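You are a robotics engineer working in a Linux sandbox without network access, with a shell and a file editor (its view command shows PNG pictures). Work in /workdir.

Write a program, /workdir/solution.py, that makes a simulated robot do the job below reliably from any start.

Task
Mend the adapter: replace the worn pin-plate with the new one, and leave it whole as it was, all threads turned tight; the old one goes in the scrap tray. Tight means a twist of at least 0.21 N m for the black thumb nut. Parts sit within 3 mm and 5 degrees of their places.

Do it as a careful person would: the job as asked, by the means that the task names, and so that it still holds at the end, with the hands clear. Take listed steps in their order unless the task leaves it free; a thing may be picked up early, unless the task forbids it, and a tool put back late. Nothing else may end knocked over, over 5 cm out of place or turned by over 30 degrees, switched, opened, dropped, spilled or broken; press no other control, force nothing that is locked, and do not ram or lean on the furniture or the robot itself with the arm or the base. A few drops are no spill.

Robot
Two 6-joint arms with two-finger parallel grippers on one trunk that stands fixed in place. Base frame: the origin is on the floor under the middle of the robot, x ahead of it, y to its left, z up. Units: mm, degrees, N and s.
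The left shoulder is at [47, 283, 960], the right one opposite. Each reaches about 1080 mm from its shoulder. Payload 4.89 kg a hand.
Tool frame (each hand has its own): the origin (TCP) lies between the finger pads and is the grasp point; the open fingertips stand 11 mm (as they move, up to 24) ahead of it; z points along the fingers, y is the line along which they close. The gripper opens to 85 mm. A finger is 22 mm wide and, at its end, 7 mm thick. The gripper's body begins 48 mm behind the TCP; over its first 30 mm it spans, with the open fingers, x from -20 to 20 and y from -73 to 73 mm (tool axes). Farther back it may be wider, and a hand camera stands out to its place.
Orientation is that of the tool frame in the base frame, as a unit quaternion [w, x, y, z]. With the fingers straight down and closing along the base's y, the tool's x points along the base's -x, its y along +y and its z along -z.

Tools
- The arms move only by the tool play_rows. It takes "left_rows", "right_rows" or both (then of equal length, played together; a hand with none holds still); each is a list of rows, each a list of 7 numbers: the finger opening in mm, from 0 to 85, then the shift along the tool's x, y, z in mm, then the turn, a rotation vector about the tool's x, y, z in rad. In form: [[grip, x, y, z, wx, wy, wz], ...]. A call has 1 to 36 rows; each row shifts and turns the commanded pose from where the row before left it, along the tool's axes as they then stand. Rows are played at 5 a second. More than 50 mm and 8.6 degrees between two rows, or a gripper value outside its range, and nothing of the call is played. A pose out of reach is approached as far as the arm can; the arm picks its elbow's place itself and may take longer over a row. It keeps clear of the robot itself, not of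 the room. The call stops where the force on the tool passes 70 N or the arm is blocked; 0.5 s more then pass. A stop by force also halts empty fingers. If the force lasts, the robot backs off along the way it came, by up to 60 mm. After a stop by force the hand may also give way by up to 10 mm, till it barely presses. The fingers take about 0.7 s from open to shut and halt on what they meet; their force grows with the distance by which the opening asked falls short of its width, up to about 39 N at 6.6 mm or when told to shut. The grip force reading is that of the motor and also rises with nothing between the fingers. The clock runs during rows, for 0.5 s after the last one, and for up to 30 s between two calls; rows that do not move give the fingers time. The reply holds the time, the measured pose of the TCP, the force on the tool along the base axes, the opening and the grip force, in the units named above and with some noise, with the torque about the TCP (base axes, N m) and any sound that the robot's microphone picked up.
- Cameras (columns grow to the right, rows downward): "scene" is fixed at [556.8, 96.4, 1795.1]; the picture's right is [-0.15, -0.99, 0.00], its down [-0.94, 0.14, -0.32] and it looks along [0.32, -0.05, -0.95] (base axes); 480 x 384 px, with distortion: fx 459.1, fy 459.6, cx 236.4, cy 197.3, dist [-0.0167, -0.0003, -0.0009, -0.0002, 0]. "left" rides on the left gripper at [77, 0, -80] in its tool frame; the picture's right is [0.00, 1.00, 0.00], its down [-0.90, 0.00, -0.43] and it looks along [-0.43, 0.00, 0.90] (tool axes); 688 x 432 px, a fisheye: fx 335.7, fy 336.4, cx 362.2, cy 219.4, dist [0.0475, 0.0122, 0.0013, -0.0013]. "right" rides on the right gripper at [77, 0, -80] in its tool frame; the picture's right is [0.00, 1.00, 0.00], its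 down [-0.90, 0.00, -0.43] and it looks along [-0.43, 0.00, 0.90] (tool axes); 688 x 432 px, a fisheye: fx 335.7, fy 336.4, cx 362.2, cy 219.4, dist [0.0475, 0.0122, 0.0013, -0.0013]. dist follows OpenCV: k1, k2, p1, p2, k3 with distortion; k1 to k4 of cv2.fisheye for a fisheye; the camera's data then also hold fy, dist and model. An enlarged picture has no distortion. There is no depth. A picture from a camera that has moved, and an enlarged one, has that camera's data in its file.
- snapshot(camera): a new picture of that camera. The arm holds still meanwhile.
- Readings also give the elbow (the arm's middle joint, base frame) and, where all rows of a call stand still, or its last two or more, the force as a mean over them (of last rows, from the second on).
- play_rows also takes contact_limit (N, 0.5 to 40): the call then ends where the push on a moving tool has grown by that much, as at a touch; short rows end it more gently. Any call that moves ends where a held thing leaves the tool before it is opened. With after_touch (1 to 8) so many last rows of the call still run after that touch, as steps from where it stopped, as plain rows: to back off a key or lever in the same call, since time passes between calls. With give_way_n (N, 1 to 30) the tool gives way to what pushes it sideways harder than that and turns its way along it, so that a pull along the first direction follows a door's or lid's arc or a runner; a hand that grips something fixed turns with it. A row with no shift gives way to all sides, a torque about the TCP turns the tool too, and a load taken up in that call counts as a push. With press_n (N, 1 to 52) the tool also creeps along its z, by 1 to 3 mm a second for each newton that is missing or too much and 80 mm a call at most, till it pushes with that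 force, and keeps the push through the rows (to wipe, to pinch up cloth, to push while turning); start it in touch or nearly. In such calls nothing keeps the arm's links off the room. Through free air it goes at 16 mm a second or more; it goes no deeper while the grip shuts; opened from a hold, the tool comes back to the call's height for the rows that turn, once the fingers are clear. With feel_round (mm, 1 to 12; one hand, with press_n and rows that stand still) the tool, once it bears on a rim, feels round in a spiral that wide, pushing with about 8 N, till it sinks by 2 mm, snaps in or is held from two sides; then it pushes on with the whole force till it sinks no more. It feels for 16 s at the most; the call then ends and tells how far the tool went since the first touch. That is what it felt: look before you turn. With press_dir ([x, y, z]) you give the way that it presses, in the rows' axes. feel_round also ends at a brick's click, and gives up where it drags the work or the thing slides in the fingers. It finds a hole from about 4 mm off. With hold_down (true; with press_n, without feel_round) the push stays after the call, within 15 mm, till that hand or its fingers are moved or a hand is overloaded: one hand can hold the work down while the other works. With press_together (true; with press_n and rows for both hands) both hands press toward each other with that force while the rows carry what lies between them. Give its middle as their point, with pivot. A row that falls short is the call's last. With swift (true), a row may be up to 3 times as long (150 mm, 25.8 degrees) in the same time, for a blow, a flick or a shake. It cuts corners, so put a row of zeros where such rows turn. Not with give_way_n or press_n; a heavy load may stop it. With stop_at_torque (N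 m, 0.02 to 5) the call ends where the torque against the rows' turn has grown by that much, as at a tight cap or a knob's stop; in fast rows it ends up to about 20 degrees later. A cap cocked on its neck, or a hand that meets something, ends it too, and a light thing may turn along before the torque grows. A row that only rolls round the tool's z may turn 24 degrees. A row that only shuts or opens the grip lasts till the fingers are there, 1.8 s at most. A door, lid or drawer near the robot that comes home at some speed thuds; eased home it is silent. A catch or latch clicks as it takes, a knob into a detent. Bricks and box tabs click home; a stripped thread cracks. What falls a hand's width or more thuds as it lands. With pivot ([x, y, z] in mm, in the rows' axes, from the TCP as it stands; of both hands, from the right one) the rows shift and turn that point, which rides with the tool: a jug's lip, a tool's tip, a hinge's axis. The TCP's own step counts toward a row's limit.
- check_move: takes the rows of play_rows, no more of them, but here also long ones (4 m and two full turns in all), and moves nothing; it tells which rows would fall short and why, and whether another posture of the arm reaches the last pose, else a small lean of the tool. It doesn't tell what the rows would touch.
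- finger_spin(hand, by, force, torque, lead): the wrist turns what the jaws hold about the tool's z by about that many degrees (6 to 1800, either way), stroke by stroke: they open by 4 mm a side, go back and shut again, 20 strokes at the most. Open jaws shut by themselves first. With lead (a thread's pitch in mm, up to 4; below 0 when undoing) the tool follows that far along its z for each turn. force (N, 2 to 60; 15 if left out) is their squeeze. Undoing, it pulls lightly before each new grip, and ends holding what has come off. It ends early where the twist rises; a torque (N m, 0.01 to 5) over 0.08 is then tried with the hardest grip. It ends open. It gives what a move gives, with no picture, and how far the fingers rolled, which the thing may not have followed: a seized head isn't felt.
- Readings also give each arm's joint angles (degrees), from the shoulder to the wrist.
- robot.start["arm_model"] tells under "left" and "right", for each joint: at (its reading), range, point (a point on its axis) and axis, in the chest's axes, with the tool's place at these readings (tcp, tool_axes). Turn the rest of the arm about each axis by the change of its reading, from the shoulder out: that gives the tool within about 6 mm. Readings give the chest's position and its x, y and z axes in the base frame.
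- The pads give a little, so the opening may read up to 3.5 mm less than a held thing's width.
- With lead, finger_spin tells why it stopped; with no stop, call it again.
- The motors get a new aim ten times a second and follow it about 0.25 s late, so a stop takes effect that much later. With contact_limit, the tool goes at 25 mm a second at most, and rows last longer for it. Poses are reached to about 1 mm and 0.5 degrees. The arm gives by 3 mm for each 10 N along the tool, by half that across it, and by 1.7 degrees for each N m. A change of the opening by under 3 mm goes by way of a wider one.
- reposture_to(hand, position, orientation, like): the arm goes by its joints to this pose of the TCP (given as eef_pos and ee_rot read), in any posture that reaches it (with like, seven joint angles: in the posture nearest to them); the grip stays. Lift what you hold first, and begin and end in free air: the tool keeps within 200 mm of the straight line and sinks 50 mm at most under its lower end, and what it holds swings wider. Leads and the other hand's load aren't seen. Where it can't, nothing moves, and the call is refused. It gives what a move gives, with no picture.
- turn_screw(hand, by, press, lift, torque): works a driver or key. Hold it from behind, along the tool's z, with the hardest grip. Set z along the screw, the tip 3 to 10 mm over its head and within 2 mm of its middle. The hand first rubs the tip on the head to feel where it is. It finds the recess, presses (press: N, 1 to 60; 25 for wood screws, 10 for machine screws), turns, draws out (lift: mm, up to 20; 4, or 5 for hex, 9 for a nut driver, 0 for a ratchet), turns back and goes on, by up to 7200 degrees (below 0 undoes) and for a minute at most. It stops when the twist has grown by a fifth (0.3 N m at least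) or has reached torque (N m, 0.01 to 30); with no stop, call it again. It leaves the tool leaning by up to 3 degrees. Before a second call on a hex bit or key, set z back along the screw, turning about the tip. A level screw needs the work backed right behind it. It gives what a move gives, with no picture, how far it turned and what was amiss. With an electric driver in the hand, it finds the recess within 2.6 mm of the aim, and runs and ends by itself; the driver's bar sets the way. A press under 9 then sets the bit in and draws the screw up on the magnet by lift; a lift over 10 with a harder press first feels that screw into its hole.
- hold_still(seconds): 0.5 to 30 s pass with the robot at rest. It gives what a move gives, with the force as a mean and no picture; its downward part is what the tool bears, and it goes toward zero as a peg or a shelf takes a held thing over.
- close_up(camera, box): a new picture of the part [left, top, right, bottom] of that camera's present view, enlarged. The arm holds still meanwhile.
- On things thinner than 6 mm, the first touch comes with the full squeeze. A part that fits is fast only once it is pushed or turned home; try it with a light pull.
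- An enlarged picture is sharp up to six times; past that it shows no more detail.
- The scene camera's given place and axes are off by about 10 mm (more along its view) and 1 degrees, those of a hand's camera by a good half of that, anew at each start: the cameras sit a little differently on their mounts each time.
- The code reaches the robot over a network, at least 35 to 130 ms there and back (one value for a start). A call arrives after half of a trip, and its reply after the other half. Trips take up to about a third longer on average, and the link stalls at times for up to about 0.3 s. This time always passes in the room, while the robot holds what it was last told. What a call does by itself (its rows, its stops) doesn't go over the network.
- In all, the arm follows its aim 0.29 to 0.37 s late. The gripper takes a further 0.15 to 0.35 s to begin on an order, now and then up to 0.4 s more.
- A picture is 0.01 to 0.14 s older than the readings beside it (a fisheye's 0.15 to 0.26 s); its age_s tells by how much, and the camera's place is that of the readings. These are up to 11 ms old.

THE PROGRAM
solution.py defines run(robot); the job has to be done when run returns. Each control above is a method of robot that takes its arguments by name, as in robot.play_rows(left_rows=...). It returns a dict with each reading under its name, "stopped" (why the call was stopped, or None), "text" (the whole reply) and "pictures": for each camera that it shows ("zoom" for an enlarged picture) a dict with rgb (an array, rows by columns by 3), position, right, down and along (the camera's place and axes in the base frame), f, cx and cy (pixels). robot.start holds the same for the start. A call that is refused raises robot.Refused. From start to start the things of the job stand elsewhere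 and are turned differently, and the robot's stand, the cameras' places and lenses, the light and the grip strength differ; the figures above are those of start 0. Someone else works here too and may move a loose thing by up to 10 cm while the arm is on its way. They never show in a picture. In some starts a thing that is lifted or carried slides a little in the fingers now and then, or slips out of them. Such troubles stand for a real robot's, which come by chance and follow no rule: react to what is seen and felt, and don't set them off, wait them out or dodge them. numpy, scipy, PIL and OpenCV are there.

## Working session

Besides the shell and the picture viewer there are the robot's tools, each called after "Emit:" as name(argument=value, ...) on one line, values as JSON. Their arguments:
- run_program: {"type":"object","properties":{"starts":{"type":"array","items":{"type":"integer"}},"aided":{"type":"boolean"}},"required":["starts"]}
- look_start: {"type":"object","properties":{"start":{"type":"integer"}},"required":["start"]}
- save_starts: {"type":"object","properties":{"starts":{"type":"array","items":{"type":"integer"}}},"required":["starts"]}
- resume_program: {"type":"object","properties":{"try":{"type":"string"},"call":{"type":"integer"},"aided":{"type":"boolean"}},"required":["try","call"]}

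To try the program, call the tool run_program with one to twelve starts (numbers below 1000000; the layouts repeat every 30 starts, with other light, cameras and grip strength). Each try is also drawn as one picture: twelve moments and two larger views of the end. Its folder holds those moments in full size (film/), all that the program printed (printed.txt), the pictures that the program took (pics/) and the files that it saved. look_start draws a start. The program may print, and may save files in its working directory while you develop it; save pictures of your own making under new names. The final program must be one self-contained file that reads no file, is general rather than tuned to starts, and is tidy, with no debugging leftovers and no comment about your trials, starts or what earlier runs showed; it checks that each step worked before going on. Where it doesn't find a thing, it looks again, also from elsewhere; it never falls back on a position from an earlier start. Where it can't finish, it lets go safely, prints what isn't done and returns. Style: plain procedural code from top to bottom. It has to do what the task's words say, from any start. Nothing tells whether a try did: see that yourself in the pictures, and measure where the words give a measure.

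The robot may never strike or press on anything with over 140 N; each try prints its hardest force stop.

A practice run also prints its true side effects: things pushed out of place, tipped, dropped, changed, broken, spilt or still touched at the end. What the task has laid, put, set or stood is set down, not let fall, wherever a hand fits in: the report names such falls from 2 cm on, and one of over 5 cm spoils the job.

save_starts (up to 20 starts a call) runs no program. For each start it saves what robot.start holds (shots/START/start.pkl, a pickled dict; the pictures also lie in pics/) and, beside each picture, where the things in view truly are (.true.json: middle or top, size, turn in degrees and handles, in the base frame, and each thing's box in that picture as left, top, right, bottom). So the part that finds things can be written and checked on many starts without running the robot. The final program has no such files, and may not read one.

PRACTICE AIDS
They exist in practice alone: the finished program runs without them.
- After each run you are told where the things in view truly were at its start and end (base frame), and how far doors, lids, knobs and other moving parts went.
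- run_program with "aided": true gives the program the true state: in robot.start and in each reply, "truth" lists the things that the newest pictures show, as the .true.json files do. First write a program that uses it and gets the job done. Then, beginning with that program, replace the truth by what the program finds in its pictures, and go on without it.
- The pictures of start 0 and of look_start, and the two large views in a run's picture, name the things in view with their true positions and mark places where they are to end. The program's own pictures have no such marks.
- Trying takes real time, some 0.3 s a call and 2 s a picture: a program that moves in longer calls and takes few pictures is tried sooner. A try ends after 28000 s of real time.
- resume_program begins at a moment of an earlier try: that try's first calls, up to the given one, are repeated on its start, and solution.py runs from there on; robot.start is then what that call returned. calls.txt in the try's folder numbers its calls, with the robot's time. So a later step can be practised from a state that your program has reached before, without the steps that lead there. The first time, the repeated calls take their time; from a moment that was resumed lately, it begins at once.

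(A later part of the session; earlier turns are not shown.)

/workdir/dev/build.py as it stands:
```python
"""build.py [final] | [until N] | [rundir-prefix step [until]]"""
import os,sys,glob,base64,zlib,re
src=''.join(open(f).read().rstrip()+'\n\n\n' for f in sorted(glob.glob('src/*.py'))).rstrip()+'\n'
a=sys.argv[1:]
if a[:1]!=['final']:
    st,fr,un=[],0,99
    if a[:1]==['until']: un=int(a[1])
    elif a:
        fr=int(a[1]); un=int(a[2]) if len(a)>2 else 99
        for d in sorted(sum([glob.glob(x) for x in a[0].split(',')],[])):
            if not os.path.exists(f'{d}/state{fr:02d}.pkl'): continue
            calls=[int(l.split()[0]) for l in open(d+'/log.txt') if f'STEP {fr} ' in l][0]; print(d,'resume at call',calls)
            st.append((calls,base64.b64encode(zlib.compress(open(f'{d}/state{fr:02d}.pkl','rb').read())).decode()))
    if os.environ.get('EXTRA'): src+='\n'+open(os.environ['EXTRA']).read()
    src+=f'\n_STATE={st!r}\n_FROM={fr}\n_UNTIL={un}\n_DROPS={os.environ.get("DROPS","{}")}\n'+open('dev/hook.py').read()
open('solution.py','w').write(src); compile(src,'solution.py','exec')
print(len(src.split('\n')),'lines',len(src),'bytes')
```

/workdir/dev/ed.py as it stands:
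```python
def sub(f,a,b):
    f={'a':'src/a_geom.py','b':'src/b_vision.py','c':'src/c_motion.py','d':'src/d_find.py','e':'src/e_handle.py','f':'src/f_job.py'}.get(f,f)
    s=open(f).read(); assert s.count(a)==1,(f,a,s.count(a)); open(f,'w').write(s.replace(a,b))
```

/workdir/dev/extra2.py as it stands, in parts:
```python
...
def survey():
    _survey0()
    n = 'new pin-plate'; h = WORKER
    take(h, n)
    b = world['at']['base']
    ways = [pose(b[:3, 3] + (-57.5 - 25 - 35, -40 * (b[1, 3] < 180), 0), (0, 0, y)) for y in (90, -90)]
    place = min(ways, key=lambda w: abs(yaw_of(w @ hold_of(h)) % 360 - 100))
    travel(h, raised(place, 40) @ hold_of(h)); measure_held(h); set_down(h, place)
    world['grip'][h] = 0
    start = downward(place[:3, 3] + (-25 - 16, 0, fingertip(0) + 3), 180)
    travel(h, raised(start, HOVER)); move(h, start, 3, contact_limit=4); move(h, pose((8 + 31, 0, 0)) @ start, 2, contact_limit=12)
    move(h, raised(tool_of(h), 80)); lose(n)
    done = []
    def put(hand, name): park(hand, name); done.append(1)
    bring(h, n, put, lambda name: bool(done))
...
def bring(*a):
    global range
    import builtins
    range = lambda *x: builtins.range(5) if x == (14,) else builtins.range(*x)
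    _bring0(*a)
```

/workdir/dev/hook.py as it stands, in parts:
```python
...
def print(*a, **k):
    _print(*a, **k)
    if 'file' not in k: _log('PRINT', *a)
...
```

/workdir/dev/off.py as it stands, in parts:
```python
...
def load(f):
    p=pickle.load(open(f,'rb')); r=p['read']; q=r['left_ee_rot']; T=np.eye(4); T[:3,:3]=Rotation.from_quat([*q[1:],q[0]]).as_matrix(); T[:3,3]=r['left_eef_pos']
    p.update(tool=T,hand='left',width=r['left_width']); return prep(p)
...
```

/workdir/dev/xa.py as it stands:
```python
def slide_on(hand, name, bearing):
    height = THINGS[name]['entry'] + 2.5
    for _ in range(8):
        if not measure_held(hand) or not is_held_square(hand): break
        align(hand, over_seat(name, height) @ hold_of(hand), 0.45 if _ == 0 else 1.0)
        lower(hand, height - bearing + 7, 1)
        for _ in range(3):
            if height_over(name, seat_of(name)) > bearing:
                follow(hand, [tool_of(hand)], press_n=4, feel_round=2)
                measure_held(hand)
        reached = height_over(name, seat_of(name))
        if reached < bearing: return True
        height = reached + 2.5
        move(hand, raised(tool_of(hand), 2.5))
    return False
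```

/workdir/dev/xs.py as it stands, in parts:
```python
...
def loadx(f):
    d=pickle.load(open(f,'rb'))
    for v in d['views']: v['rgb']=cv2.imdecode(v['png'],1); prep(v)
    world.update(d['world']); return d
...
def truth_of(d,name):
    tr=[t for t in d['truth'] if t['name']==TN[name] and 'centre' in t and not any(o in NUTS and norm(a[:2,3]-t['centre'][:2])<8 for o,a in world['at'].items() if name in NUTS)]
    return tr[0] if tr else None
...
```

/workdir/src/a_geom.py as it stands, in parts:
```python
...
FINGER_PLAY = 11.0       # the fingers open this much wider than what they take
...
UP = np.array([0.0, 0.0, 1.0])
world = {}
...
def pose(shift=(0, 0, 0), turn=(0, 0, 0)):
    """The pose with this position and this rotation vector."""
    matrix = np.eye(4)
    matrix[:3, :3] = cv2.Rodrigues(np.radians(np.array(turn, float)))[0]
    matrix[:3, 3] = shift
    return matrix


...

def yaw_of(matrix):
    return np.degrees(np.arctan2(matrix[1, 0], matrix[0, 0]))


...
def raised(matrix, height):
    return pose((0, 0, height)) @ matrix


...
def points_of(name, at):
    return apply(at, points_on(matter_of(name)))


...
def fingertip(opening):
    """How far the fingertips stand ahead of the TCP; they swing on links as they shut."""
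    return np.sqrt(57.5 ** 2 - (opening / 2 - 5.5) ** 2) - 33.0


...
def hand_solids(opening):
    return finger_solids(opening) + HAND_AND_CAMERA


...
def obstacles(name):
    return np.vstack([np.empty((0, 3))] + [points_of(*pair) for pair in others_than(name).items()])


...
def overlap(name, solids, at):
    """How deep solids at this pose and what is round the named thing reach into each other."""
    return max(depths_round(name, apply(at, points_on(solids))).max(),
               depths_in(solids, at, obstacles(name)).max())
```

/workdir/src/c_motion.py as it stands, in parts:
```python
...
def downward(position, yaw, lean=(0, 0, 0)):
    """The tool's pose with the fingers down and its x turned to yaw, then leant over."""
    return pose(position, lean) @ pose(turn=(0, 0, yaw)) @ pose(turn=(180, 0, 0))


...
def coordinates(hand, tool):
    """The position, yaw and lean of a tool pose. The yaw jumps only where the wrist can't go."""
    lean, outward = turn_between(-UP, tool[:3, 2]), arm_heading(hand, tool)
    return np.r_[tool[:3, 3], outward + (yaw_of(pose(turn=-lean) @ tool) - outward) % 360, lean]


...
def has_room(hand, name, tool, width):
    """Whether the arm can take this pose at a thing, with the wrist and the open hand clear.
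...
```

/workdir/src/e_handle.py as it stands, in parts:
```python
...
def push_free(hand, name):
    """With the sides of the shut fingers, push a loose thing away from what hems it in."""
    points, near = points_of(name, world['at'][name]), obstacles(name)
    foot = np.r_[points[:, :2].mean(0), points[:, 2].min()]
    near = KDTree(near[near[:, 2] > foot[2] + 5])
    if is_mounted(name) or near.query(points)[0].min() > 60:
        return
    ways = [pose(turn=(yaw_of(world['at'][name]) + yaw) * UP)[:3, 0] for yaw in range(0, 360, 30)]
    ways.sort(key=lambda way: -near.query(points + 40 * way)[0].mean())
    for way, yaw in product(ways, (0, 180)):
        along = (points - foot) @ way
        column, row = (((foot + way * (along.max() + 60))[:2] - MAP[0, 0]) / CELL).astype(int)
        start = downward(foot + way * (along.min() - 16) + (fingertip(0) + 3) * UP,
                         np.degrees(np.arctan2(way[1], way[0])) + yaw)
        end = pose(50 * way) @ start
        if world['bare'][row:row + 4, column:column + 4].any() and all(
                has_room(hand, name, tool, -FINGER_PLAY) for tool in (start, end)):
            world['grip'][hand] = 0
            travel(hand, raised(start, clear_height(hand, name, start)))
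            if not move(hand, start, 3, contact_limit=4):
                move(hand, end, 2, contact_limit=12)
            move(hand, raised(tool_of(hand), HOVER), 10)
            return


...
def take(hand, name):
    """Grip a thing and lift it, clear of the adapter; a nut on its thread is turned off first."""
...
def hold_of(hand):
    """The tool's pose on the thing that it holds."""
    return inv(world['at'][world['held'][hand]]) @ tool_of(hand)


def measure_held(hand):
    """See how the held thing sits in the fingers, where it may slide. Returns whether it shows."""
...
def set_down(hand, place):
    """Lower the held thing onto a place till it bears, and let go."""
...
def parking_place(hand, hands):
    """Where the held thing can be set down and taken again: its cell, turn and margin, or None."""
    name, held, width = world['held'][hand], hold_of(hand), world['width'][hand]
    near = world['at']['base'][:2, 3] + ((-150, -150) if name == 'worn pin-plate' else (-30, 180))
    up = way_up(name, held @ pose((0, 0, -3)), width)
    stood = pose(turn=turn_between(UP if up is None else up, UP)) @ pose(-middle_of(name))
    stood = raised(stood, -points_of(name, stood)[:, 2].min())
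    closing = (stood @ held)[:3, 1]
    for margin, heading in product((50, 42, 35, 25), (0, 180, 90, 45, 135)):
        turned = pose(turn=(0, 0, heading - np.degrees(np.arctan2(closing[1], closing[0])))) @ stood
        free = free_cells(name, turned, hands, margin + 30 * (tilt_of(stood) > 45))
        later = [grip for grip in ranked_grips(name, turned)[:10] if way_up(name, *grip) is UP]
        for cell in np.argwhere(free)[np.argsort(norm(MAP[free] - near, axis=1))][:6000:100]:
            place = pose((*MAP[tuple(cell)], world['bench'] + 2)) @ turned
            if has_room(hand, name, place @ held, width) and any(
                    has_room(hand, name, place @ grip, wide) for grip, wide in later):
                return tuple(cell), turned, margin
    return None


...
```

Emit:
run_program(starts=[3,10,8,14], aided=true)

```text
start 3: the program ran to its end; ended at 85 s after 41 calls; force stops 0; side effects: none; picture: runs/025_start3/film.png
truly, at the start (base frame, mm): pin-plate middle [805.0, 507.0, 751.0], turned -65.0 degrees; white guide plate middle [835.0, 155.0, 811.0], turned -90.0 degrees; green reference board middle [835.0, 155.0, 819.0], turned -90.0 degrees; red hold-down bridge middle [835.0, 155.0, 828.0], turned -90.0 degrees; black thumb nut middle [835.0, 211.0, 852.0], turned -90.0 degrees; black thumb nut middle [835.0, 99.0, 852.0], turned -90.0 degrees; worn pin-plate middle [835.0, 155.0, 801.0], turned -90.0 degrees; scrap tray top [845.0, -155.0, 744.0], turned -90.0 degrees
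truly, at the end (base frame, mm): pin-plate middle [773.0, 431.0, 751.0], turned -67.0 degrees; white guide plate middle [835.0, 155.0, 811.0], turned -90.0 degrees; green reference board middle [835.0, 155.0, 819.0], turned -90.0 degrees; red hold-down bridge middle [835.0, 155.0, 828.0], turned -90.0 degrees; black thumb nut middle [835.0, 211.0, 852.0], turned -90.0 degrees; black thumb nut middle [835.0, 99.0, 852.0], turned -90.0 degrees; worn pin-plate middle [835.0, 155.0, 801.0], turned -90.0 degrees; scrap tray top [845.0, -155.0, 744.0], turned -90.0 degrees
Stopped: the new pin-plate has slipped out of the fingers. Not done: find the adapter and the new pin-plate; take off the first nut; take off the second nut; take off the bridge; take off the guide plate; take off the worn pin-plate; fit the new pin-plate; fit the guide plate; fit the board; fit the bridge; fit the second nut; fit the first nut; pass the worn pin-plate to the other hand; check the adapter; put the worn pin-plate in the scrap tray

start 10: the program ran to its end; ended at 72 s after 35 calls; force stops 0; side effects: none; picture: runs/025_start10/film.png
truly, at the start (base frame, mm): pin-plate middle [733.0, 504.0, 751.0], turned 99.0 degrees; white guide plate middle [835.0, 205.0, 811.0], turned -90.0 degrees; green reference board middle [835.0, 205.0, 819.0], turned -90.0 degrees; red hold-down bridge middle [835.0, 205.0, 828.0], turned -90.0 degrees; black thumb nut middle [835.0, 261.0, 852.0], turned -90.0 degrees; black thumb nut middle [835.0, 149.0, 852.0], turned -90.0 degrees; worn pin-plate middle [835.0, 205.0, 801.0], turned -90.0 degrees; scrap tray top [845.0, -105.0, 744.0], turned -90.0 degrees; scrap tray middle [845.0, -105.0, 757.0], turned -90.0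 degrees
truly, at the end (base frame, mm): pin-plate middle [723.0, 316.0, 751.0], turned 94.0 degrees; white guide plate middle [835.0, 205.0, 811.0], turned -90.0 degrees; green reference board middle [835.0, 205.0, 819.0], turned -90.0 degrees; red hold-down bridge middle [835.0, 205.0, 828.0], turned -90.0 degrees; black thumb nut middle [835.0, 261.0, 852.0], turned -90.0 degrees; black thumb nut middle [835.0, 149.0, 852.0], turned -90.0 degrees; worn pin-plate middle [835.0, 205.0, 801.0], turned -90.0 degrees; scrap tray top [845.0, -105.0, 744.0], turned -90.0 degrees; adapter base middle [833.0, 205.0, 798.0], turned -90.0 degrees
Stopped: the new pin-plate has slipped out of the fingers. Not done: find the adapter and the new pin-plate; take off the first nut; take off the second nut; take off the bridge; take off the guide plate; take off the worn pin-plate; fit the new pin-plate; fit the guide plate; fit the board; fit the bridge; fit the second nut; fit the first nut; pass the worn pin-plate to the other hand; check the adapter; put the worn pin-plate in the scrap tray

start 8: the program ran to its end; ended at 375 s after 159 calls; force stops 0; side effects: none; picture: runs/025_start8/film.png
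truly, at the start (base frame, mm): pin-plate middle [795.0, 421.0, 751.0], turned 105.0 degrees; white guide plate middle [835.0, 105.0, 811.0], turned -90.0 degrees; green reference board middle [835.0, 105.0, 819.0], turned -90.0 degrees; red hold-down bridge middle [835.0, 105.0, 828.0], turned -90.0 degrees; black thumb nut middle [835.0, 161.0, 852.0], turned -90.0 degrees; black thumb nut middle [835.0, 49.0, 852.0], turned -90.0 degrees; worn pin-plate middle [835.0, 105.0, 801.0], turned -90.0 degrees; scrap tray top [845.0, -205.0, 744.0], turned -90.0 degrees; scrap tray middle [845.0, -205.0, 757.0], turned -90.0 degrees; adapter base middle [833.0, 105.0, 798.0], turned -90.0 degrees
truly, at the end (base frame, mm): pin-plate middle [751.0, 64.0, 751.0], turned 90.0 degrees; white guide plate middle [835.0, 105.0, 811.0], turned -90.0 degrees; green reference board middle [835.0, 105.0, 819.0], turned -90.0 degrees; red hold-down bridge middle [835.0, 105.0, 828.0], turned -90.0 degrees; black thumb nut middle [835.0, 161.0, 852.0], turned -90.0 degrees; black thumb nut middle [834.0, 49.0, 852.0], turned -90.0 degrees; worn pin-plate middle [835.0, 105.0, 801.0], turned -90.0 degrees; scrap tray top [845.0, -205.0, 744.0], turned -90.0 degrees
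Trying again: the new pin-plate has stuck.
Trying again: the new pin-plate has stuck.
Trying again: the new pin-plate has stuck.
Trying again: the new pin-plate has stuck.
Trying again: the new pin-plate has stuck.
Stopped: the new pin-plate could not be put in place. Not done: find the adapter and the new pin-plate; take off the first nut; take off the second nut; take off the bridge; take off the guide plate; take off the worn pin-plate; fit the new pin-plate; fit the guide plate; fit the board; fit the bridge; fit the second nut; fit the first nut; pass the worn pin-plate to the other hand; check the adapter; put the worn pin-plate in the scrap tray

start 14: the program ran to its end; ended at 282 s after 111 calls; force stops 0; side effects: none; picture: runs/025_start14/film.png
truly, at the start (base frame, mm): pin-plate middle [862.0, 519.0, 751.0], turned 94.0 degrees; white guide plate middle [835.0, 205.0, 811.0], turned -90.0 degrees; green reference board middle [835.0, 205.0, 819.0], turned -90.0 degrees; red hold-down bridge middle [835.0, 205.0, 828.0], turned -90.0 degrees; black thumb nut middle [835.0, 261.0, 852.0], turned -90.0 degrees; black thumb nut middle [835.0, 149.0, 852.0], turned -90.0 degrees; worn pin-plate middle [835.0, 205.0, 801.0], turned -90.0 degrees; scrap tray top [845.0, -105.0, 744.0], turned -90.0 degrees; white weighing cup middle [360.0, 810.0, 930.0], turned 0.0 degrees
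truly, at the end (base frame, mm): pin-plate middle [752.0, 205.0, 751.0], turned 90.0 degrees; white guide plate middle [835.0, 205.0, 811.0], turned -90.0 degrees; green reference board middle [835.0, 205.0, 819.0], turned -90.0 degrees; red hold-down bridge middle [835.0, 205.0, 828.0], turned -90.0 degrees; black thumb nut middle [835.0, 261.0, 852.0], turned -90.0 degrees; black thumb nut middle [835.0, 149.0, 852.0], turned -90.0 degrees; worn pin-plate middle [835.0, 205.0, 801.0], turned -90.0 degrees; scrap tray top [845.0, -105.0, 744.0], turned -90.0 degrees; adapter base middle [833.0, 205.0, 798.0], turned -90.0 degrees
Trying again: the fingers cannot get at the new pin-plate.
Trying again: the fingers cannot get at the new pin-plate.
Trying again: the fingers cannot get at the new pin-plate.
Trying again: the fingers cannot get at the new pin-plate.
Trying again: the fingers cannot get at the new pin-plate.
Stopped: the new pin-plate could not be put in place. Not done: find the adapter and the new pin-plate; take off the first nut; take off the second nut; take off the bridge; take off the guide plate; take off the worn pin-plate; fit the new pin-plate; fit the guide plate; fit the board; fit the bridge; fit the second nut; fit the first nut; pass the worn pin-plate to the other hand; check the adapter; put the worn pin-plate in the scrap tray
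```

```bash
cd /workdir && grep -h push_free runs/025_start{8,14}/log.txt | cut -c1-200 | head -20; cat > dev/u7.py <<'E'
exec(open('dev/xs.py').read())
for r in ('runs/025_start8','runs/025_start14'):
    world.update(pickle.load(open(r+'/state01.pkl','rb')))
    d=loadx(sorted(glob.glob(r+'/x*.pkl'))[0]); name=d['name']; tr=truth_of(d,name); hand='left'
    world['at'][name]=pose((*tr['centre'][:2],world['bench']),(0,0,90))
    points, near = points_of(name, world['at'][name]), obstacles(name)
    foot = np.r_[points[:, :2].mean(0), points[:, 2].min()]
    for a in range(0,360,30):
        way=pose(turn=a*UP)[:3,0]; along=(points-foot)@way
        for yaw in (0,180):
            start = downward(foot + way * (along.min() - 16) + (fingertip(0) + 3) * UP, a + yaw); end=pose(50*way)@start
            print(a,yaw,[(has_room(hand,name,t,-FINGER_PLAY),round(overlap(name,hand_solids(0),t),1)) for t in (start,end)])
E
python dev/u7.py | sed 's/np.float64//g;s/np\.//g'
```

```text
0 0 [(False_, (0.8)), (False_, (28.7))]
0 180 [(True_, (-3.0)), (False_, (3.0))]
30 0 [(True_, (-3.0)), (False_, (13.9))]
30 180 [(True_, (-3.0)), (False_, (0.4))]
60 0 [(True_, (-3.0)), (False_, (3.0))]
60 180 [(True_, (-3.0)), (False_, (3.0))]
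90 0 [(True_, (-3.0)), (False_, (6.4))]
90 180 [(True_, (-3.0)), (False_, (6.4))]
120 0 [(False_, (3.0)), (False_, (19.3))]
120 180 [(False_, (3.0)), (False_, (19.3))]
150 0 [(False_, (19.9)), (False_, (11.2))]
150 180 [(False_, (19.9)), (False_, (20.5))]
180 0 [(False_, (16.4)), (True_, (-3.0))]
180 180 [(False_, (27.5)), (False_, (26.2))]
210 0 [(False_, (19.3)), (False_, (11.2))]
210 180 [(False_, (21.6)), (False_, (21.8))]
240 0 [(False_, (19.8)), (False_, (19.3))]
240 180 [(False_, (21.8)), (False_, (21.4))]
270 0 [(False_, (6.0)), (False_, (6.2))]
270 180 [(False_, (6.0)), (False_, (6.2))]
300 0 [(True_, (-3.0)), (False_, (3.0))]
300 180 [(True_, (-3.0)), (False_, (3.0))]
330 0 [(True_, (-3.0)), (False_, (14.8))]
330 180 [(True_, (-3.0)), (False_, (2.5))]
0 0 [(False_, (-1.9)), (False_, (21.8))]
0 180 [(True_, (-3.0)), (False_, (3.0))]
30 0 [(True_, (-3.0)), (False_, (14.0))]
30 180 [(True_, (-3.0)), (False_, (2.7))]
60 0 [(True_, (-3.0)), (False_, (3.0))]
60 180 [(True_, (-3.0)), (False_, (3.0))]
90 0 [(False_, (4.3)), (False_, (6.3))]
90 180 [(False_, (4.3)), (False_, (6.3))]
120 0 [(False_, (20.0)), (False_, (19.3))]
120 180 [(False_, (20.0)), (False_, (19.3))]
150 0 [(False_, (19.4)), (False_, (11.2))]
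150 180 [(False_, (21.8)), (False_, (29.4))]
180 0 [(False_, (16.4)), (True_, (-3.0))]
180 180 [(False_, (21.8)), (False_, (21.8))]
210 0 [(False_, (19.4)), (False_, (11.2))]
210 180 [(False_, (21.9)), (False_, (29.5))]
240 0 [(False_, (19.9)), (False_, (19.2))]
240 180 [(False_, (19.9)), (False_, (19.2))]
270 0 [(False_, (4.3)), (False_, (6.2))]
270 180 [(False_, (4.3)), (False_, (6.2))]
300 0 [(True_, (-3.0)), (False_, (3.0))]
300 180 [(True_, (-3.0)), (False_, (3.0))]
330 0 [(True_, (-3.0)), (False_, (14.1))]
330 180 [(True_, (-3.0)), (False_, (2.5))]
```

```bash
cd /workdir && python - <<'E'
exec(open('dev/ed.py').read())
sub('e',"for way, yaw in product(ways, (0, 180)):","for way, lean, yaw in product(ways, (0, 30, -30), (0, 180)):")
sub('e','''        start = downward(foot + way * (along.min() - 16) + (fingertip(0) + 3) * UP,
                         np.degrees(np.arctan2(way[1], way[0])) + yaw)
        end = pose(50 * way) @ start
''','''        tip = foot + way * (along.min() - 16) + (3 + abs(lean) / 10) * UP
        start = downward(tip, heading_of(way) + yaw, lean * way) @ pose(-fingertip(0) * UP)
        end = pose(65 * way) @ start
''')
sub('e',"(along.max() + 60)","(along.max() + 70)")
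sub('e',"heading - np.degrees(np.arctan2(closing[1], closing[0]))","heading - heading_of(closing)")
sub('a','''def yaw_of(matrix):
    return np.degrees(np.arctan2(matrix[1, 0], matrix[0, 0]))
''','''def heading_of(vector):
    return np.degrees(np.arctan2(vector[1], vector[0]))


def yaw_of(matrix):
    return heading_of(matrix[:, 0])
''')
s=open('dev/extra2.py').read().replace("range(5)","range(8)")
s=s.replace("""    take(h, n)
    b =""","""    b =""").replace("""    place = min(ways, key=lambda w: abs(yaw_of(w @ hold_of(h)) % 360 - 100))
    travel(h, raised(place, 40) @ hold_of(h)); measure_held(h); set_down(h, place)
""","""    ok = []
    def put0(hand, name):
        place = min(ways, key=lambda w: abs(yaw_of(w @ hold_of(h)) % 360 - 100))
        travel(h, raised(place, 40) @ hold_of(h)); measure_held(h); set_down(h, place); ok.append(1)
    bring(h, n, put0, lambda name: bool(ok)); place = ways[0]
""")
open('dev/extra2.py','w').write(s)
E
cat > dev/u7.py <<'E'
exec(open('dev/xs.py').read())
def travel(h,t): print('travel',coordinates(h,t))
def move(h,t,*a,**k): print('move',coordinates(h,t))
for r in ('runs/025_start8','runs/025_start14'):
    world.update(pickle.load(open(r+'/state01.pkl','rb'))); world['bare'][:]=True
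    d=loadx(sorted(glob.glob(r+'/x*.pkl'))[0]); name=d['name']; tr=truth_of(d,name); hand='left'
    world['at'][name]=pose((*tr['centre'][:2],world['bench']),(0,0,90)); t=time.time(); push_free(hand,name); print(time.time()-t)
E
python dev/u7.py; EXTRA=dev/extra2.py python dev/build.py until 1
```

```text
travel [786.07 -18.24 792.56 120.    15.   -25.98   0.  ]
move [786.07 -18.24 767.56 120.    15.   -25.98   0.  ]
move [753.57  38.05 767.56 120.    15.   -25.98   0.  ]
move [ 653.2  356.1 1068.8  180.     0.    -0.     0. ]
0.1369647979736328
travel [739.88 119.   791.77  90.    -0.   -30.     0.  ]
move [739.88 119.   766.77  90.    -0.   -30.     0.  ]
move [739.88 184.   766.77  90.    -0.   -30.     0.  ]
move [ 585.7  491.4 1140.5  180.     0.    -0.     0. ]
0.15018343925476074
1690 lines 75806 bytes
```

Emit:
run_program(starts=[8,14,1], aided=true)

```text
start 8: the program ran to its end; ended at 513 s after 183 calls; force stops 0; side effects: none; picture: runs/026_start8/film.png
truly, at the start (base frame, mm): pin-plate middle [795.0, 421.0, 751.0], turned 105.0 degrees; white guide plate middle [835.0, 105.0, 811.0], turned -90.0 degrees; green reference board middle [835.0, 105.0, 819.0], turned -90.0 degrees; red hold-down bridge middle [835.0, 105.0, 828.0], turned -90.0 degrees; black thumb nut middle [835.0, 161.0, 852.0], turned -90.0 degrees; black thumb nut middle [835.0, 49.0, 852.0], turned -90.0 degrees; worn pin-plate middle [835.0, 105.0, 801.0], turned -90.0 degrees; scrap tray top [845.0, -205.0, 744.0], turned -90.0 degrees; scrap tray middle [845.0, -205.0, 757.0], turned -90.0 degrees; adapter base middle [833.0, 105.0, 798.0], turned -90.0 degrees
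truly, at the end (base frame, mm): pin-plate middle [743.0, 81.0, 751.0], turned 85.0 degrees; white guide plate middle [834.0, 105.0, 811.0], turned -90.0 degrees; green reference board middle [834.0, 105.0, 819.0], turned -91.0 degrees; red hold-down bridge middle [834.0, 105.0, 828.0], turned -90.0 degrees; black thumb nut middle [835.0, 161.0, 852.0], turned -90.0 degrees; black thumb nut middle [834.0, 49.0, 852.0], turned -90.0 degrees; worn pin-plate middle [834.0, 105.0, 801.0], turned -90.0 degrees; scrap tray top [845.0, -205.0, 744.0], turned -90.0 degrees
Trying again: the new pin-plate has stuck.
Trying again: the fingers cannot get at the new pin-plate.
Trying again: the fingers cannot get at the new pin-plate.
Trying again: the fingers cannot get at the new pin-plate.
Trying again: the fingers cannot get at the new pin-plate.
Trying again: the fingers cannot get at the new pin-plate.
Trying again: the fingers cannot get at the new pin-plate.
Trying again: the fingers cannot get at the new pin-plate.
Stopped: the new pin-plate could not be put in place. Not done: find the adapter and the new pin-plate; take off the first nut; take off the second nut; take off the bridge; take off the guide plate; take off the worn pin-plate; fit the new pin-plate; fit the guide plate; fit the board; fit the bridge; fit the second nut; fit the first nut; pass the worn pin-plate to the other hand; check the adapter; put the worn pin-plate in the scrap tray

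start 14: the program ran to its end; ended at 286 s after 116 calls; force stops 0; side effects: none; picture: runs/026_start14/film.png
truly, at the start (base frame, mm): pin-plate middle [862.0, 519.0, 751.0], turned 94.0 degrees; white guide plate middle [835.0, 205.0, 811.0], turned -90.0 degrees; green reference board middle [835.0, 205.0, 819.0], turned -90.0 degrees; red hold-down bridge middle [835.0, 205.0, 828.0], turned -90.0 degrees; black thumb nut middle [835.0, 261.0, 852.0], turned -90.0 degrees; black thumb nut middle [835.0, 149.0, 852.0], turned -90.0 degrees; worn pin-plate middle [835.0, 205.0, 801.0], turned -90.0 degrees; scrap tray top [845.0, -105.0, 744.0], turned -90.0 degrees; white weighing cup middle [360.0, 810.0, 930.0], turned 0.0 degrees
truly, at the end (base frame, mm): pin-plate middle [806.0, 417.0, 751.0], turned -90.0 degrees; white guide plate middle [835.0, 205.0, 811.0], turned -90.0 degrees; green reference board middle [835.0, 205.0, 819.0], turned -90.0 degrees; red hold-down bridge middle [835.0, 205.0, 828.0], turned -90.0 degrees; black thumb nut middle [835.0, 261.0, 852.0], turned -90.0 degrees; black thumb nut middle [835.0, 149.0, 852.0], turned -90.0 degrees; worn pin-plate middle [835.0, 205.0, 801.0], turned -90.0 degrees; scrap tray top [845.0, -105.0, 744.0], turned -90.0 degrees; adapter base middle [833.0, 205.0, 798.0], turned -90.0 degrees; carton of heat sleeves middle [1125.0, 525.0, 762.0], turned -88.0 degrees; carton of cable ties middle [1115.0, 685.0, 765.0], turned -87.0 degrees; adapter leaflet middle [1134.0, 201.0, 873.0], turned -97.0 degrees; carton of report cards middle [1225.0, 575.0, 770.0], turned -90.0 degrees
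Trying again: the fingers cannot get at the new pin-plate.
Trying again: the new pin-plate has stuck.

start 1: the program ran to its end; ended at 432 s after 172 calls; force stops 0; side effects: none; picture: runs/026_start1/film.png
truly, at the start (base frame, mm): pin-plate middle [934.0, 302.0, 751.0], turned 131.0 degrees; white guide plate middle [885.0, 105.0, 811.0], turned -90.0 degrees; green reference board middle [885.0, 105.0, 819.0], turned -90.0 degrees; red hold-down bridge middle [885.0, 105.0, 828.0], turned -90.0 degrees; black thumb nut middle [885.0, 161.0, 852.0], turned -90.0 degrees; black thumb nut middle [885.0, 49.0, 852.0], turned -90.0 degrees; worn pin-plate middle [885.0, 105.0, 801.0], turned -90.0 degrees; scrap tray top [895.0, -205.0, 744.0], turned -90.0 degrees; adapter base middle [883.0, 105.0, 798.0], turned -90.0 degrees
truly, at the end (base frame, mm): pin-plate middle [855.0, 314.0, 751.0], turned 90.0 degrees; white guide plate middle [885.0, 105.0, 811.0], turned -90.0 degrees; green reference board middle [885.0, 105.0, 819.0], turned -90.0 degrees; red hold-down bridge middle [885.0, 105.0, 828.0], turned -90.0 degrees; black thumb nut middle [885.0, 161.0, 852.0], turned -90.0 degrees; black thumb nut middle [885.0, 49.0, 852.0], turned -90.0 degrees; worn pin-plate middle [885.0, 105.0, 801.0], turned -90.0 degrees; scrap tray top [895.0, -205.0, 744.0], turned -90.0 degrees; adapter base middle [883.0, 105.0, 798.0], turned -90.0 degrees; carton of heat sleeves middle [1175.0, 425.0, 762.0], turned -88.0 degrees; adapter leaflet middle [1158.0, 129.0, 873.0], turned -98.0 degrees; carton of cable ties middle [1165.0, 585.0, 765.0], turned -87.0 degrees
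Trying again: the new pin-plate has stuck.
Trying again: the fingers cannot get at the new pin-plate.
Trying again: the fingers cannot get at the new pin-plate.
Trying again: the fingers cannot get at the new pin-plate.
Trying again: the fingers cannot get at the new pin-plate.
```

```bash
cd /workdir; for s in 8 1 14; do echo == $s; grep -h "push_free\|EXAM\|PRINT" runs/026_start$s/log.txt | cut -c1-170 | head -32; done
```

```text
== 8
  53  108.1 EXAMINE 007 new pin-plate [717.53  65.06] True [751.55  65.2  745.98] yaw -90 tilt 0 e 0.76 ([752.0, 66.0, 751.0], 90.0, 0) 20s
  64  149.3    travel push_free l 20 [787.0, -17.6, 792.6] [120.3  14.9 -25.7] q -34.4 F [-0.3, -0.5, 0.3] Mz 0.0 w 0.0
  65  152.3    move push_free l 11 [787.1, -17.6, 768.0] [120.2  15.6 -26.1] q -34.4 F [0.1, -0.1, 0.0] Mz 0.0 w 0.0
  66  155.4    move push_free l 35 [777.2, -2.5, 768.0] [120.1  15.  -26.3] q -35.4 F [-0.6, -1.1, -0.2] Mz -0.01 w 0.0 stopped in row 12 (left hand): the force on the to
  67  157.2    move push_free l 5 [777.5, -2.4, 792.7] [120.1  15.1 -26.4] q -35.4 F [0.1, -0.6, -1.0] Mz -0.01 w 0.0
  67  157.2 PRINT Trying again: the new pin-plate has stuck.
  79  174.2 EXAMINE 009 new pin-plate [752.18  65.61] True [746.68  72.46 746.63] yaw -92 tilt 0 e 0.77 ([748.0, 73.0, 751.0], 88.0, 0) 15s
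  80  198.6    travel push_free l 21 [777.2, -11.2, 792.8] [117.6  14.1 -26.6] q -37.5 F [-0.1, 0.1, 0.5] Mz -0.02 w 0.2
  81  201.5    move push_free l 11 [777.6, -12.0, 767.4] [117.8  13.8 -26.6] q -37.4 F [0.4, -1.1, -0.4] Mz -0.04 w 0.2
  82  204.2    move push_free l 35 [771.3, -2.0, 768.1] [117.7  13.5 -26.7] q -38.0 F [1.2, -1.9, -0.6] Mz -0.01 w 0.2 stopped in row 10 (left hand): the force on the too
  83  206.0    move push_free l 5 [771.9, -2.0, 791.4] [117.7  13.4 -26.5] q -38.0 F [0.0, -3.0, -3.2] Mz -0.03 w 0.2
  83  206.0 PRINT Trying again: the fingers cannot get at the new pin-plate.
  95  223.2 EXAMINE 010 new pin-plate [746.68  72.46] True [745.32  75.38 746.36] yaw -93 tilt 0 e 0.80 ([746.0, 76.0, 751.0], 87.0, 0) 15s
  96  248.1    travel push_free l 21 [775.1, -9.0, 793.1] [116.6  13.6 -27. ] q -38.8 F [0.5, 1.1, 0.9] Mz 0.0 w 0.2
  97  251.1    move push_free l 11 [773.4, -9.7, 766.6] [116.5  13.5 -26.5] q -38.7 F [0.6, 0.4, -0.3] Mz 0.01 w 0.2
  98  253.5    move push_free l 35 [767.3, -1.3, 767.8] [116.5  13.2 -26.6] q -39.1 F [-1.8, 0.4, -0.4] Mz 0.04 w 0.2 stopped in row 9 (left hand): the force on the tool 
  99  255.3    move push_free l 5 [767.6, -1.1, 791.3] [116.6  13.2 -26.4] q -39.1 F [-3.8, -1.7, -2.8] Mz 0.03 w 0.2
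  99  255.3 PRINT Trying again: the fingers cannot get at the new pin-plate.
 111  272.6 EXAMINE 011 new pin-plate [745.32  75.38] True [744.35  78.01 745.12] yaw -95 tilt 0 e 0.71 ([744.0, 79.0, 751.0], 86.0, 0) 16s
 112  298.2    travel push_free l 21 [771.3, -6.8, 811.5] [115.4  13.  -27.2] q -40.2 F [-0.2, -0.1, -0.1] Mz -0.01 w 0.0
 113  302.6    move push_free l 18 [772.2, -8.3, 766.6] [115.4  12.7 -27.2] q -40.1 F [0.5, -0.1, -0.7] Mz -0.01 w 0.0
 114  304.8    move push_free l 35 [767.6, -1.0, 766.3] [115.4  12.4 -27.2] q -40.5 F [-0.6, -1.2, 0.3] Mz -0.01 w 0.0 stopped in row 8 (left hand): the force on the tool
 115  306.6    move push_free l 5 [769.2, -1.3, 791.7] [115.2  12.8 -27.3] q -40.7 F [-0.7, -1.0, 0.0] Mz -0.01 w 0.0
 115  306.6 PRINT Trying again: the fingers cannot get at the new pin-plate.
 127  323.9 EXAMINE 012 new pin-plate [744.35  78.01] True [743.66  78.24 746.34] yaw -95 tilt 0 e 0.76 ([744.0, 79.0, 751.0], 86.0, 0) 15s
 128  349.8    travel push_free l 21 [770.5, -8.0, 811.9] [115.4  12.8 -27.1] q -40.0 F [0.1, 0.7, -0.5] Mz 0.02 w 0.0
 129  354.0    move push_free l 17 [771.5, -7.9, 767.2] [115.4  12.8 -27.1] q -40.1 F [0.5, 0.8, -0.2] Mz 0.01 w 0.0
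 130  356.2    move push_free l 35 [767.4, -0.9, 767.4] [115.   12.4 -27.3] q -40.9 F [-0.3, -1.2, -0.3] Mz 0.02 w 0.0 stopped in row 8 (left hand): the force on the tool
 131  358.0    move push_free l 5 [768.6, -1.1, 791.9] [115.   12.5 -27.5] q -41.0 F [0.8, -3.4, -2.1] Mz -0.05 w 0.0
 131  358.0 PRINT Trying again: the fingers cannot get at the new pin-plate.
 143  374.9 EXAMINE 013 new pin-plate [743.66  78.24] True [743.43  78.2  746.38] yaw -95 tilt 0 e 0.79 ([744.0, 79.0, 751.0], 86.0, 0) 12s
 144  396.7    travel push_free l 21 [771.4, -8.1, 812.1] [115.6  13.1 -26.8] q -39.7 F [0.2, 0.3, -0.2] Mz -0.05 w 0.0
== 1
  55  105.4 EXAMINE 007 new pin-plate [767.63  65.09] True [802.24  66.28 746.48] yaw -90 tilt 0 e 0.73 ([802.0, 66.0, 751.0], 90.0, 0) 18s
  71  152.9    travel push_free l 20 [836.9, -16.0, 791.9] [120.   14.8 -26.1] q -36.7 F [0.1, -0.4, -0.4] Mz -0.01 w 0.3
  72  155.6    move push_free l 10 [836.1, -20.8, 770.5] [120.4  15.3 -26. ] q -35.8 F [0.0, -0.1, 0.6] Mz 0.0 w 0.3
  73  159.0    move push_free l 36 [825.6, -2.3, 769.0] [120.1  14.7 -26.4] q -37.1 F [-0.6, -2.7, -0.1] Mz 0.0 w 0.3 stopped in row 14 (left hand): the force on the tool
  74  160.6    move push_free l 5 [826.2, -2.5, 793.4] [120.4  15.3 -25.8] q -36.7 F [-0.3, -4.1, -1.7] Mz -0.02 w 0.3
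  74  160.6 PRINT Trying again: the new pin-plate has stuck.
  86  176.8 EXAMINE 009 new pin-plate [802.7   65.24] True [797.05  73.18 747.06] yaw -92 tilt 0 e 0.76 ([797.0, 73.0, 751.0], 87.0, 0) 14s
  87  201.1    travel push_free l 21 [828.6, -12.8, 791.8] [117.6  14.1 -26.6] q -39.2 F [0.6, 0.0, 0.4] Mz 0.0 w 0.0
  88  203.7    move push_free l 10 [829.3, -10.5, 768.9] [117.6  14.1 -26.6] q -39.3 F [-0.1, 0.1, 0.2] Mz 0.01 w 0.0
  89  206.1    move push_free l 35 [823.3, -2.0, 771.0] [117.5  13.7 -26.8] q -39.9 F [0.8, -2.1, 2.2] Mz -0.04 w 0.0 stopped in row 9 (left hand): the force on the tool 
  90  207.8    move push_free l 5 [824.6, -3.0, 795.1] [117.5  13.7 -26.9] q -40.0 F [0.2, 0.0, -0.1] Mz 0.03 w 0.0
  90  207.8 PRINT Trying again: the fingers cannot get at the new pin-plate.
 102  224.1 EXAMINE 010 new pin-plate [797.05  73.18] True [796.51  73.94 746.75] yaw -93 tilt 0 e 0.80 ([797.0, 74.0, 751.0], 87.0, 0) 15s
 103  248.6    travel push_free l 21 [825.3, -10.9, 791.9] [117.   13.5 -26.4] q -40.0 F [-0.1, -1.7, 0.2] Mz -0.05 w 0.1
 104  251.5    move push_free l 11 [828.1, -13.5, 767.5] [116.8  13.9 -26.5] q -39.9 F [-0.4, 0.3, 0.4] Mz -0.01 w 0.1
 105  254.2    move push_free l 36 [821.5, -1.7, 767.9] [116.6  13.3 -26.7] q -40.8 F [0.1, -1.7, -1.2] Mz 0.0 w 0.1 stopped in row 11 (left hand): the force on the tool 
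 106  255.9    move push_free l 5 [822.2, -1.8, 790.8] [117.1  13.3 -26.5] q -40.5 F [-1.2, -5.2, -1.6] Mz -0.03 w 0.1
 106  255.9 PRINT Trying again: the fingers cannot get at the new pin-plate.
 118  272.4 EXAMINE 011 new pin-plate [796.51  73.94] True [794.8   75.55 746.61] yaw -94 tilt 0 e 0.82 ([795.0, 75.0, 751.0], 86.0, 0) 16s
 119  298.0    travel push_free l 21 [823.5, -8.5, 795.1] [116.   12.9 -27.1] q -41.2 F [0.3, 0.0, -0.3] Mz 0.01 w 0.1
 120  301.1    move push_free l 12 [821.8, -10.6, 767.7] [115.9  13.3 -27.2] q -41.1 F [1.0, 0.9, 0.4] Mz 0.02 w 0.1
 121  303.9    move push_free l 35 [813.9, 1.6, 767.1] [115.6  12.8 -27.4] q -42.0 F [0.1, -0.4, -0.1] Mz 0.0 w 0.1 stopped in row 11 (left hand): the force on the tool c
 122  305.6    move push_free l 5 [815.8, 1.2, 792.1] [115.6  12.9 -27. ] q -42.0 F [-0.3, 0.1, -0.3] Mz -0.04 w 0.1
 122  305.6 PRINT Trying again: the fingers cannot get at the new pin-plate.
 134  322.0 EXAMINE 012 new pin-plate [794.8   75.55] True [791.16  83.67 746.57] yaw -97 tilt 0 e 0.78 ([791.0, 84.0, 751.0], 83.0, 0) 14s
 135  346.3    travel push_free l 24 [787.4, 171.0, 793.3] [263.2  -3.7 -30.1] q 92.1 F [0.1, 0.1, -0.2] Mz -0.02 w 0.0
 136  349.1    move push_free l 11 [790.6, 170.1, 766.0] [263.3  -3.6 -29.6] q 92.2 F [0.4, -0.7, 0.0] Mz 0.03 w 0.0
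 137  356.8    move push_free l 35 [781.5, 106.2, 769.2] [263.2  -3.7 -29.9] q 97.1 F [0.4, 0.2, 1.0] Mz -0.02 w 0.0
 138  358.5    move push_free l 5 [781.5, 105.4, 793.8] [263.2  -3.7 -30.1] q 97.2 F [0.0, -0.8, -0.3] Mz 0.02 w 0.0
 138  358.5 PRINT Trying again: the fingers cannot get at the new pin-plate.
 150  375.0 EXAMINE 013 new pin-plate [791.16  83.67] True [784.17  23.66 747.12] yaw -96 tilt 0 e 0.86 ([784.0, 24.0, 751.0], 83.0, 0) 12s
== 14
  54  109.2 EXAMINE 007 new pin-plate [717.41 205.1 ] True [750.36 204.97 746.23] yaw -90 tilt 0 e 0.72 ([751.0, 205.0, 751.0], 90.0, 0) 19s
  55  134.8    travel push_free l 25 [737.2, 289.5, 793.0] [270.2   0.3 -29.9] q 89.9 F [-0.2, -0.5, -0.2] Mz 0.0 w 0.4
  56  137.7    move push_free l 11 [738.3, 292.4, 766.7] [270.3  -0.1 -30.2] q 89.7 F [0.3, -0.1, 0.4] Mz 0.03 w 0.4
  57  145.7    move push_free l 36 [737.6, 223.7, 767.5] [270.3   0.3 -29.5] q 95.8 F [-0.8, 1.6, 0.4] Mz 0.01 w 0.4
  58  147.4    move push_free l 5 [737.5, 223.4, 791.9] [270.3   0.1 -29.5] q 95.8 F [-1.3, -0.7, 0.6] Mz -0.01 w 0.4
  58  147.4 PRINT Trying again: the fingers cannot get at the new pin-plate.
  70  164.5 EXAMINE 008 new pin-plate [750.36 204.97] True [751.18 142.01 746.72] yaw -89 tilt 0 e 0.65 ([752.0, 143.0, 751.0], 91.0, 0) 14s
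  82  203.5    travel push_free l 20 [788.5, 60.4, 793.0] [120.6  15.  -26.1] q -39.8 F [0.4, -0.4, -0.6] Mz 0.01 w 0.1
  83  206.4    move push_free l 11 [785.7, 60.5, 768.8] [120.5  15.3 -25.7] q -39.7 F [-0.4, 0.0, 1.3] Mz -0.03 w 0.1
  84  213.9    move push_free l 34 [753.3, 114.8, 768.9] [121.   15.5 -25.7] q -42.3 F [0.1, -0.8, 0.7] Mz 0.0 w 0.1
  85  215.6    move push_free l 5 [753.3, 114.2, 794.6] [121.   15.6 -25.6] q -42.2 F [-0.3, -0.7, -0.6] Mz 0.01 w 0.1
  85  215.6 PRINT Trying again: the new pin-plate has stuck.
  97  232.5 EXAMINE 010 new pin-plate [752.12 142.69] True [731.43 167.51 746.59] yaw -104 tilt 0 e 0.71 ([732.0, 168.0, 751.0], 76.0, 0) 16s
```

```bash
cd /workdir && python - <<'E'
exec(open('dev/ed.py').read())
sub('e',"for yaw in range(0, 360, 30)]\n    ways.sort","for yaw in range(0, 360, 90)]\n    ways.sort")
sub('e','''        end = pose(65 * way) @ start
        if world['bare'][row:row + 4, column:column + 4].any() and all(
                has_room(hand, name, tool, -FINGER_PLAY) for tool in (start, end)):
''','''        stroke = [pose(length * way) @ start for length in (0, 22, 44, 66)]
        if (world['bare'][row:row + 4, column:column + 4].any()
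                and all(has_room(hand, name, tool, -FINGER_PLAY) for tool in stroke)):
''')
sub('e',"move(hand, end, 2, contact_limit=12)","move(hand, stroke[-1], 2, contact_limit=12)")
E
python dev/u7.py; DROPS='dict(steps=[2,3,4,5,6,7,8,10,11,12,15],n=2)' python dev/build.py
```

```text
travel [739.88 151.   792.56 270.    -0.   -30.     0.  ]
move [739.88 151.   767.56 270.    -0.   -30.     0.  ]
move [739.88  85.   767.56 270.    -0.   -30.     0.  ]
move [ 653.2  356.1 1068.8  180.     0.    -0.     0. ]
0.07148337364196777
travel [739.88 119.   791.77  90.    -0.   -30.     0.  ]
move [739.88 119.   766.77  90.    -0.   -30.     0.  ]
move [739.88 185.   766.77  90.    -0.   -30.     0.  ]
move [ 585.7  491.4 1140.5  180.     0.    -0.     0. ]
0.05103731155395508
1651 lines 74280 bytes
```

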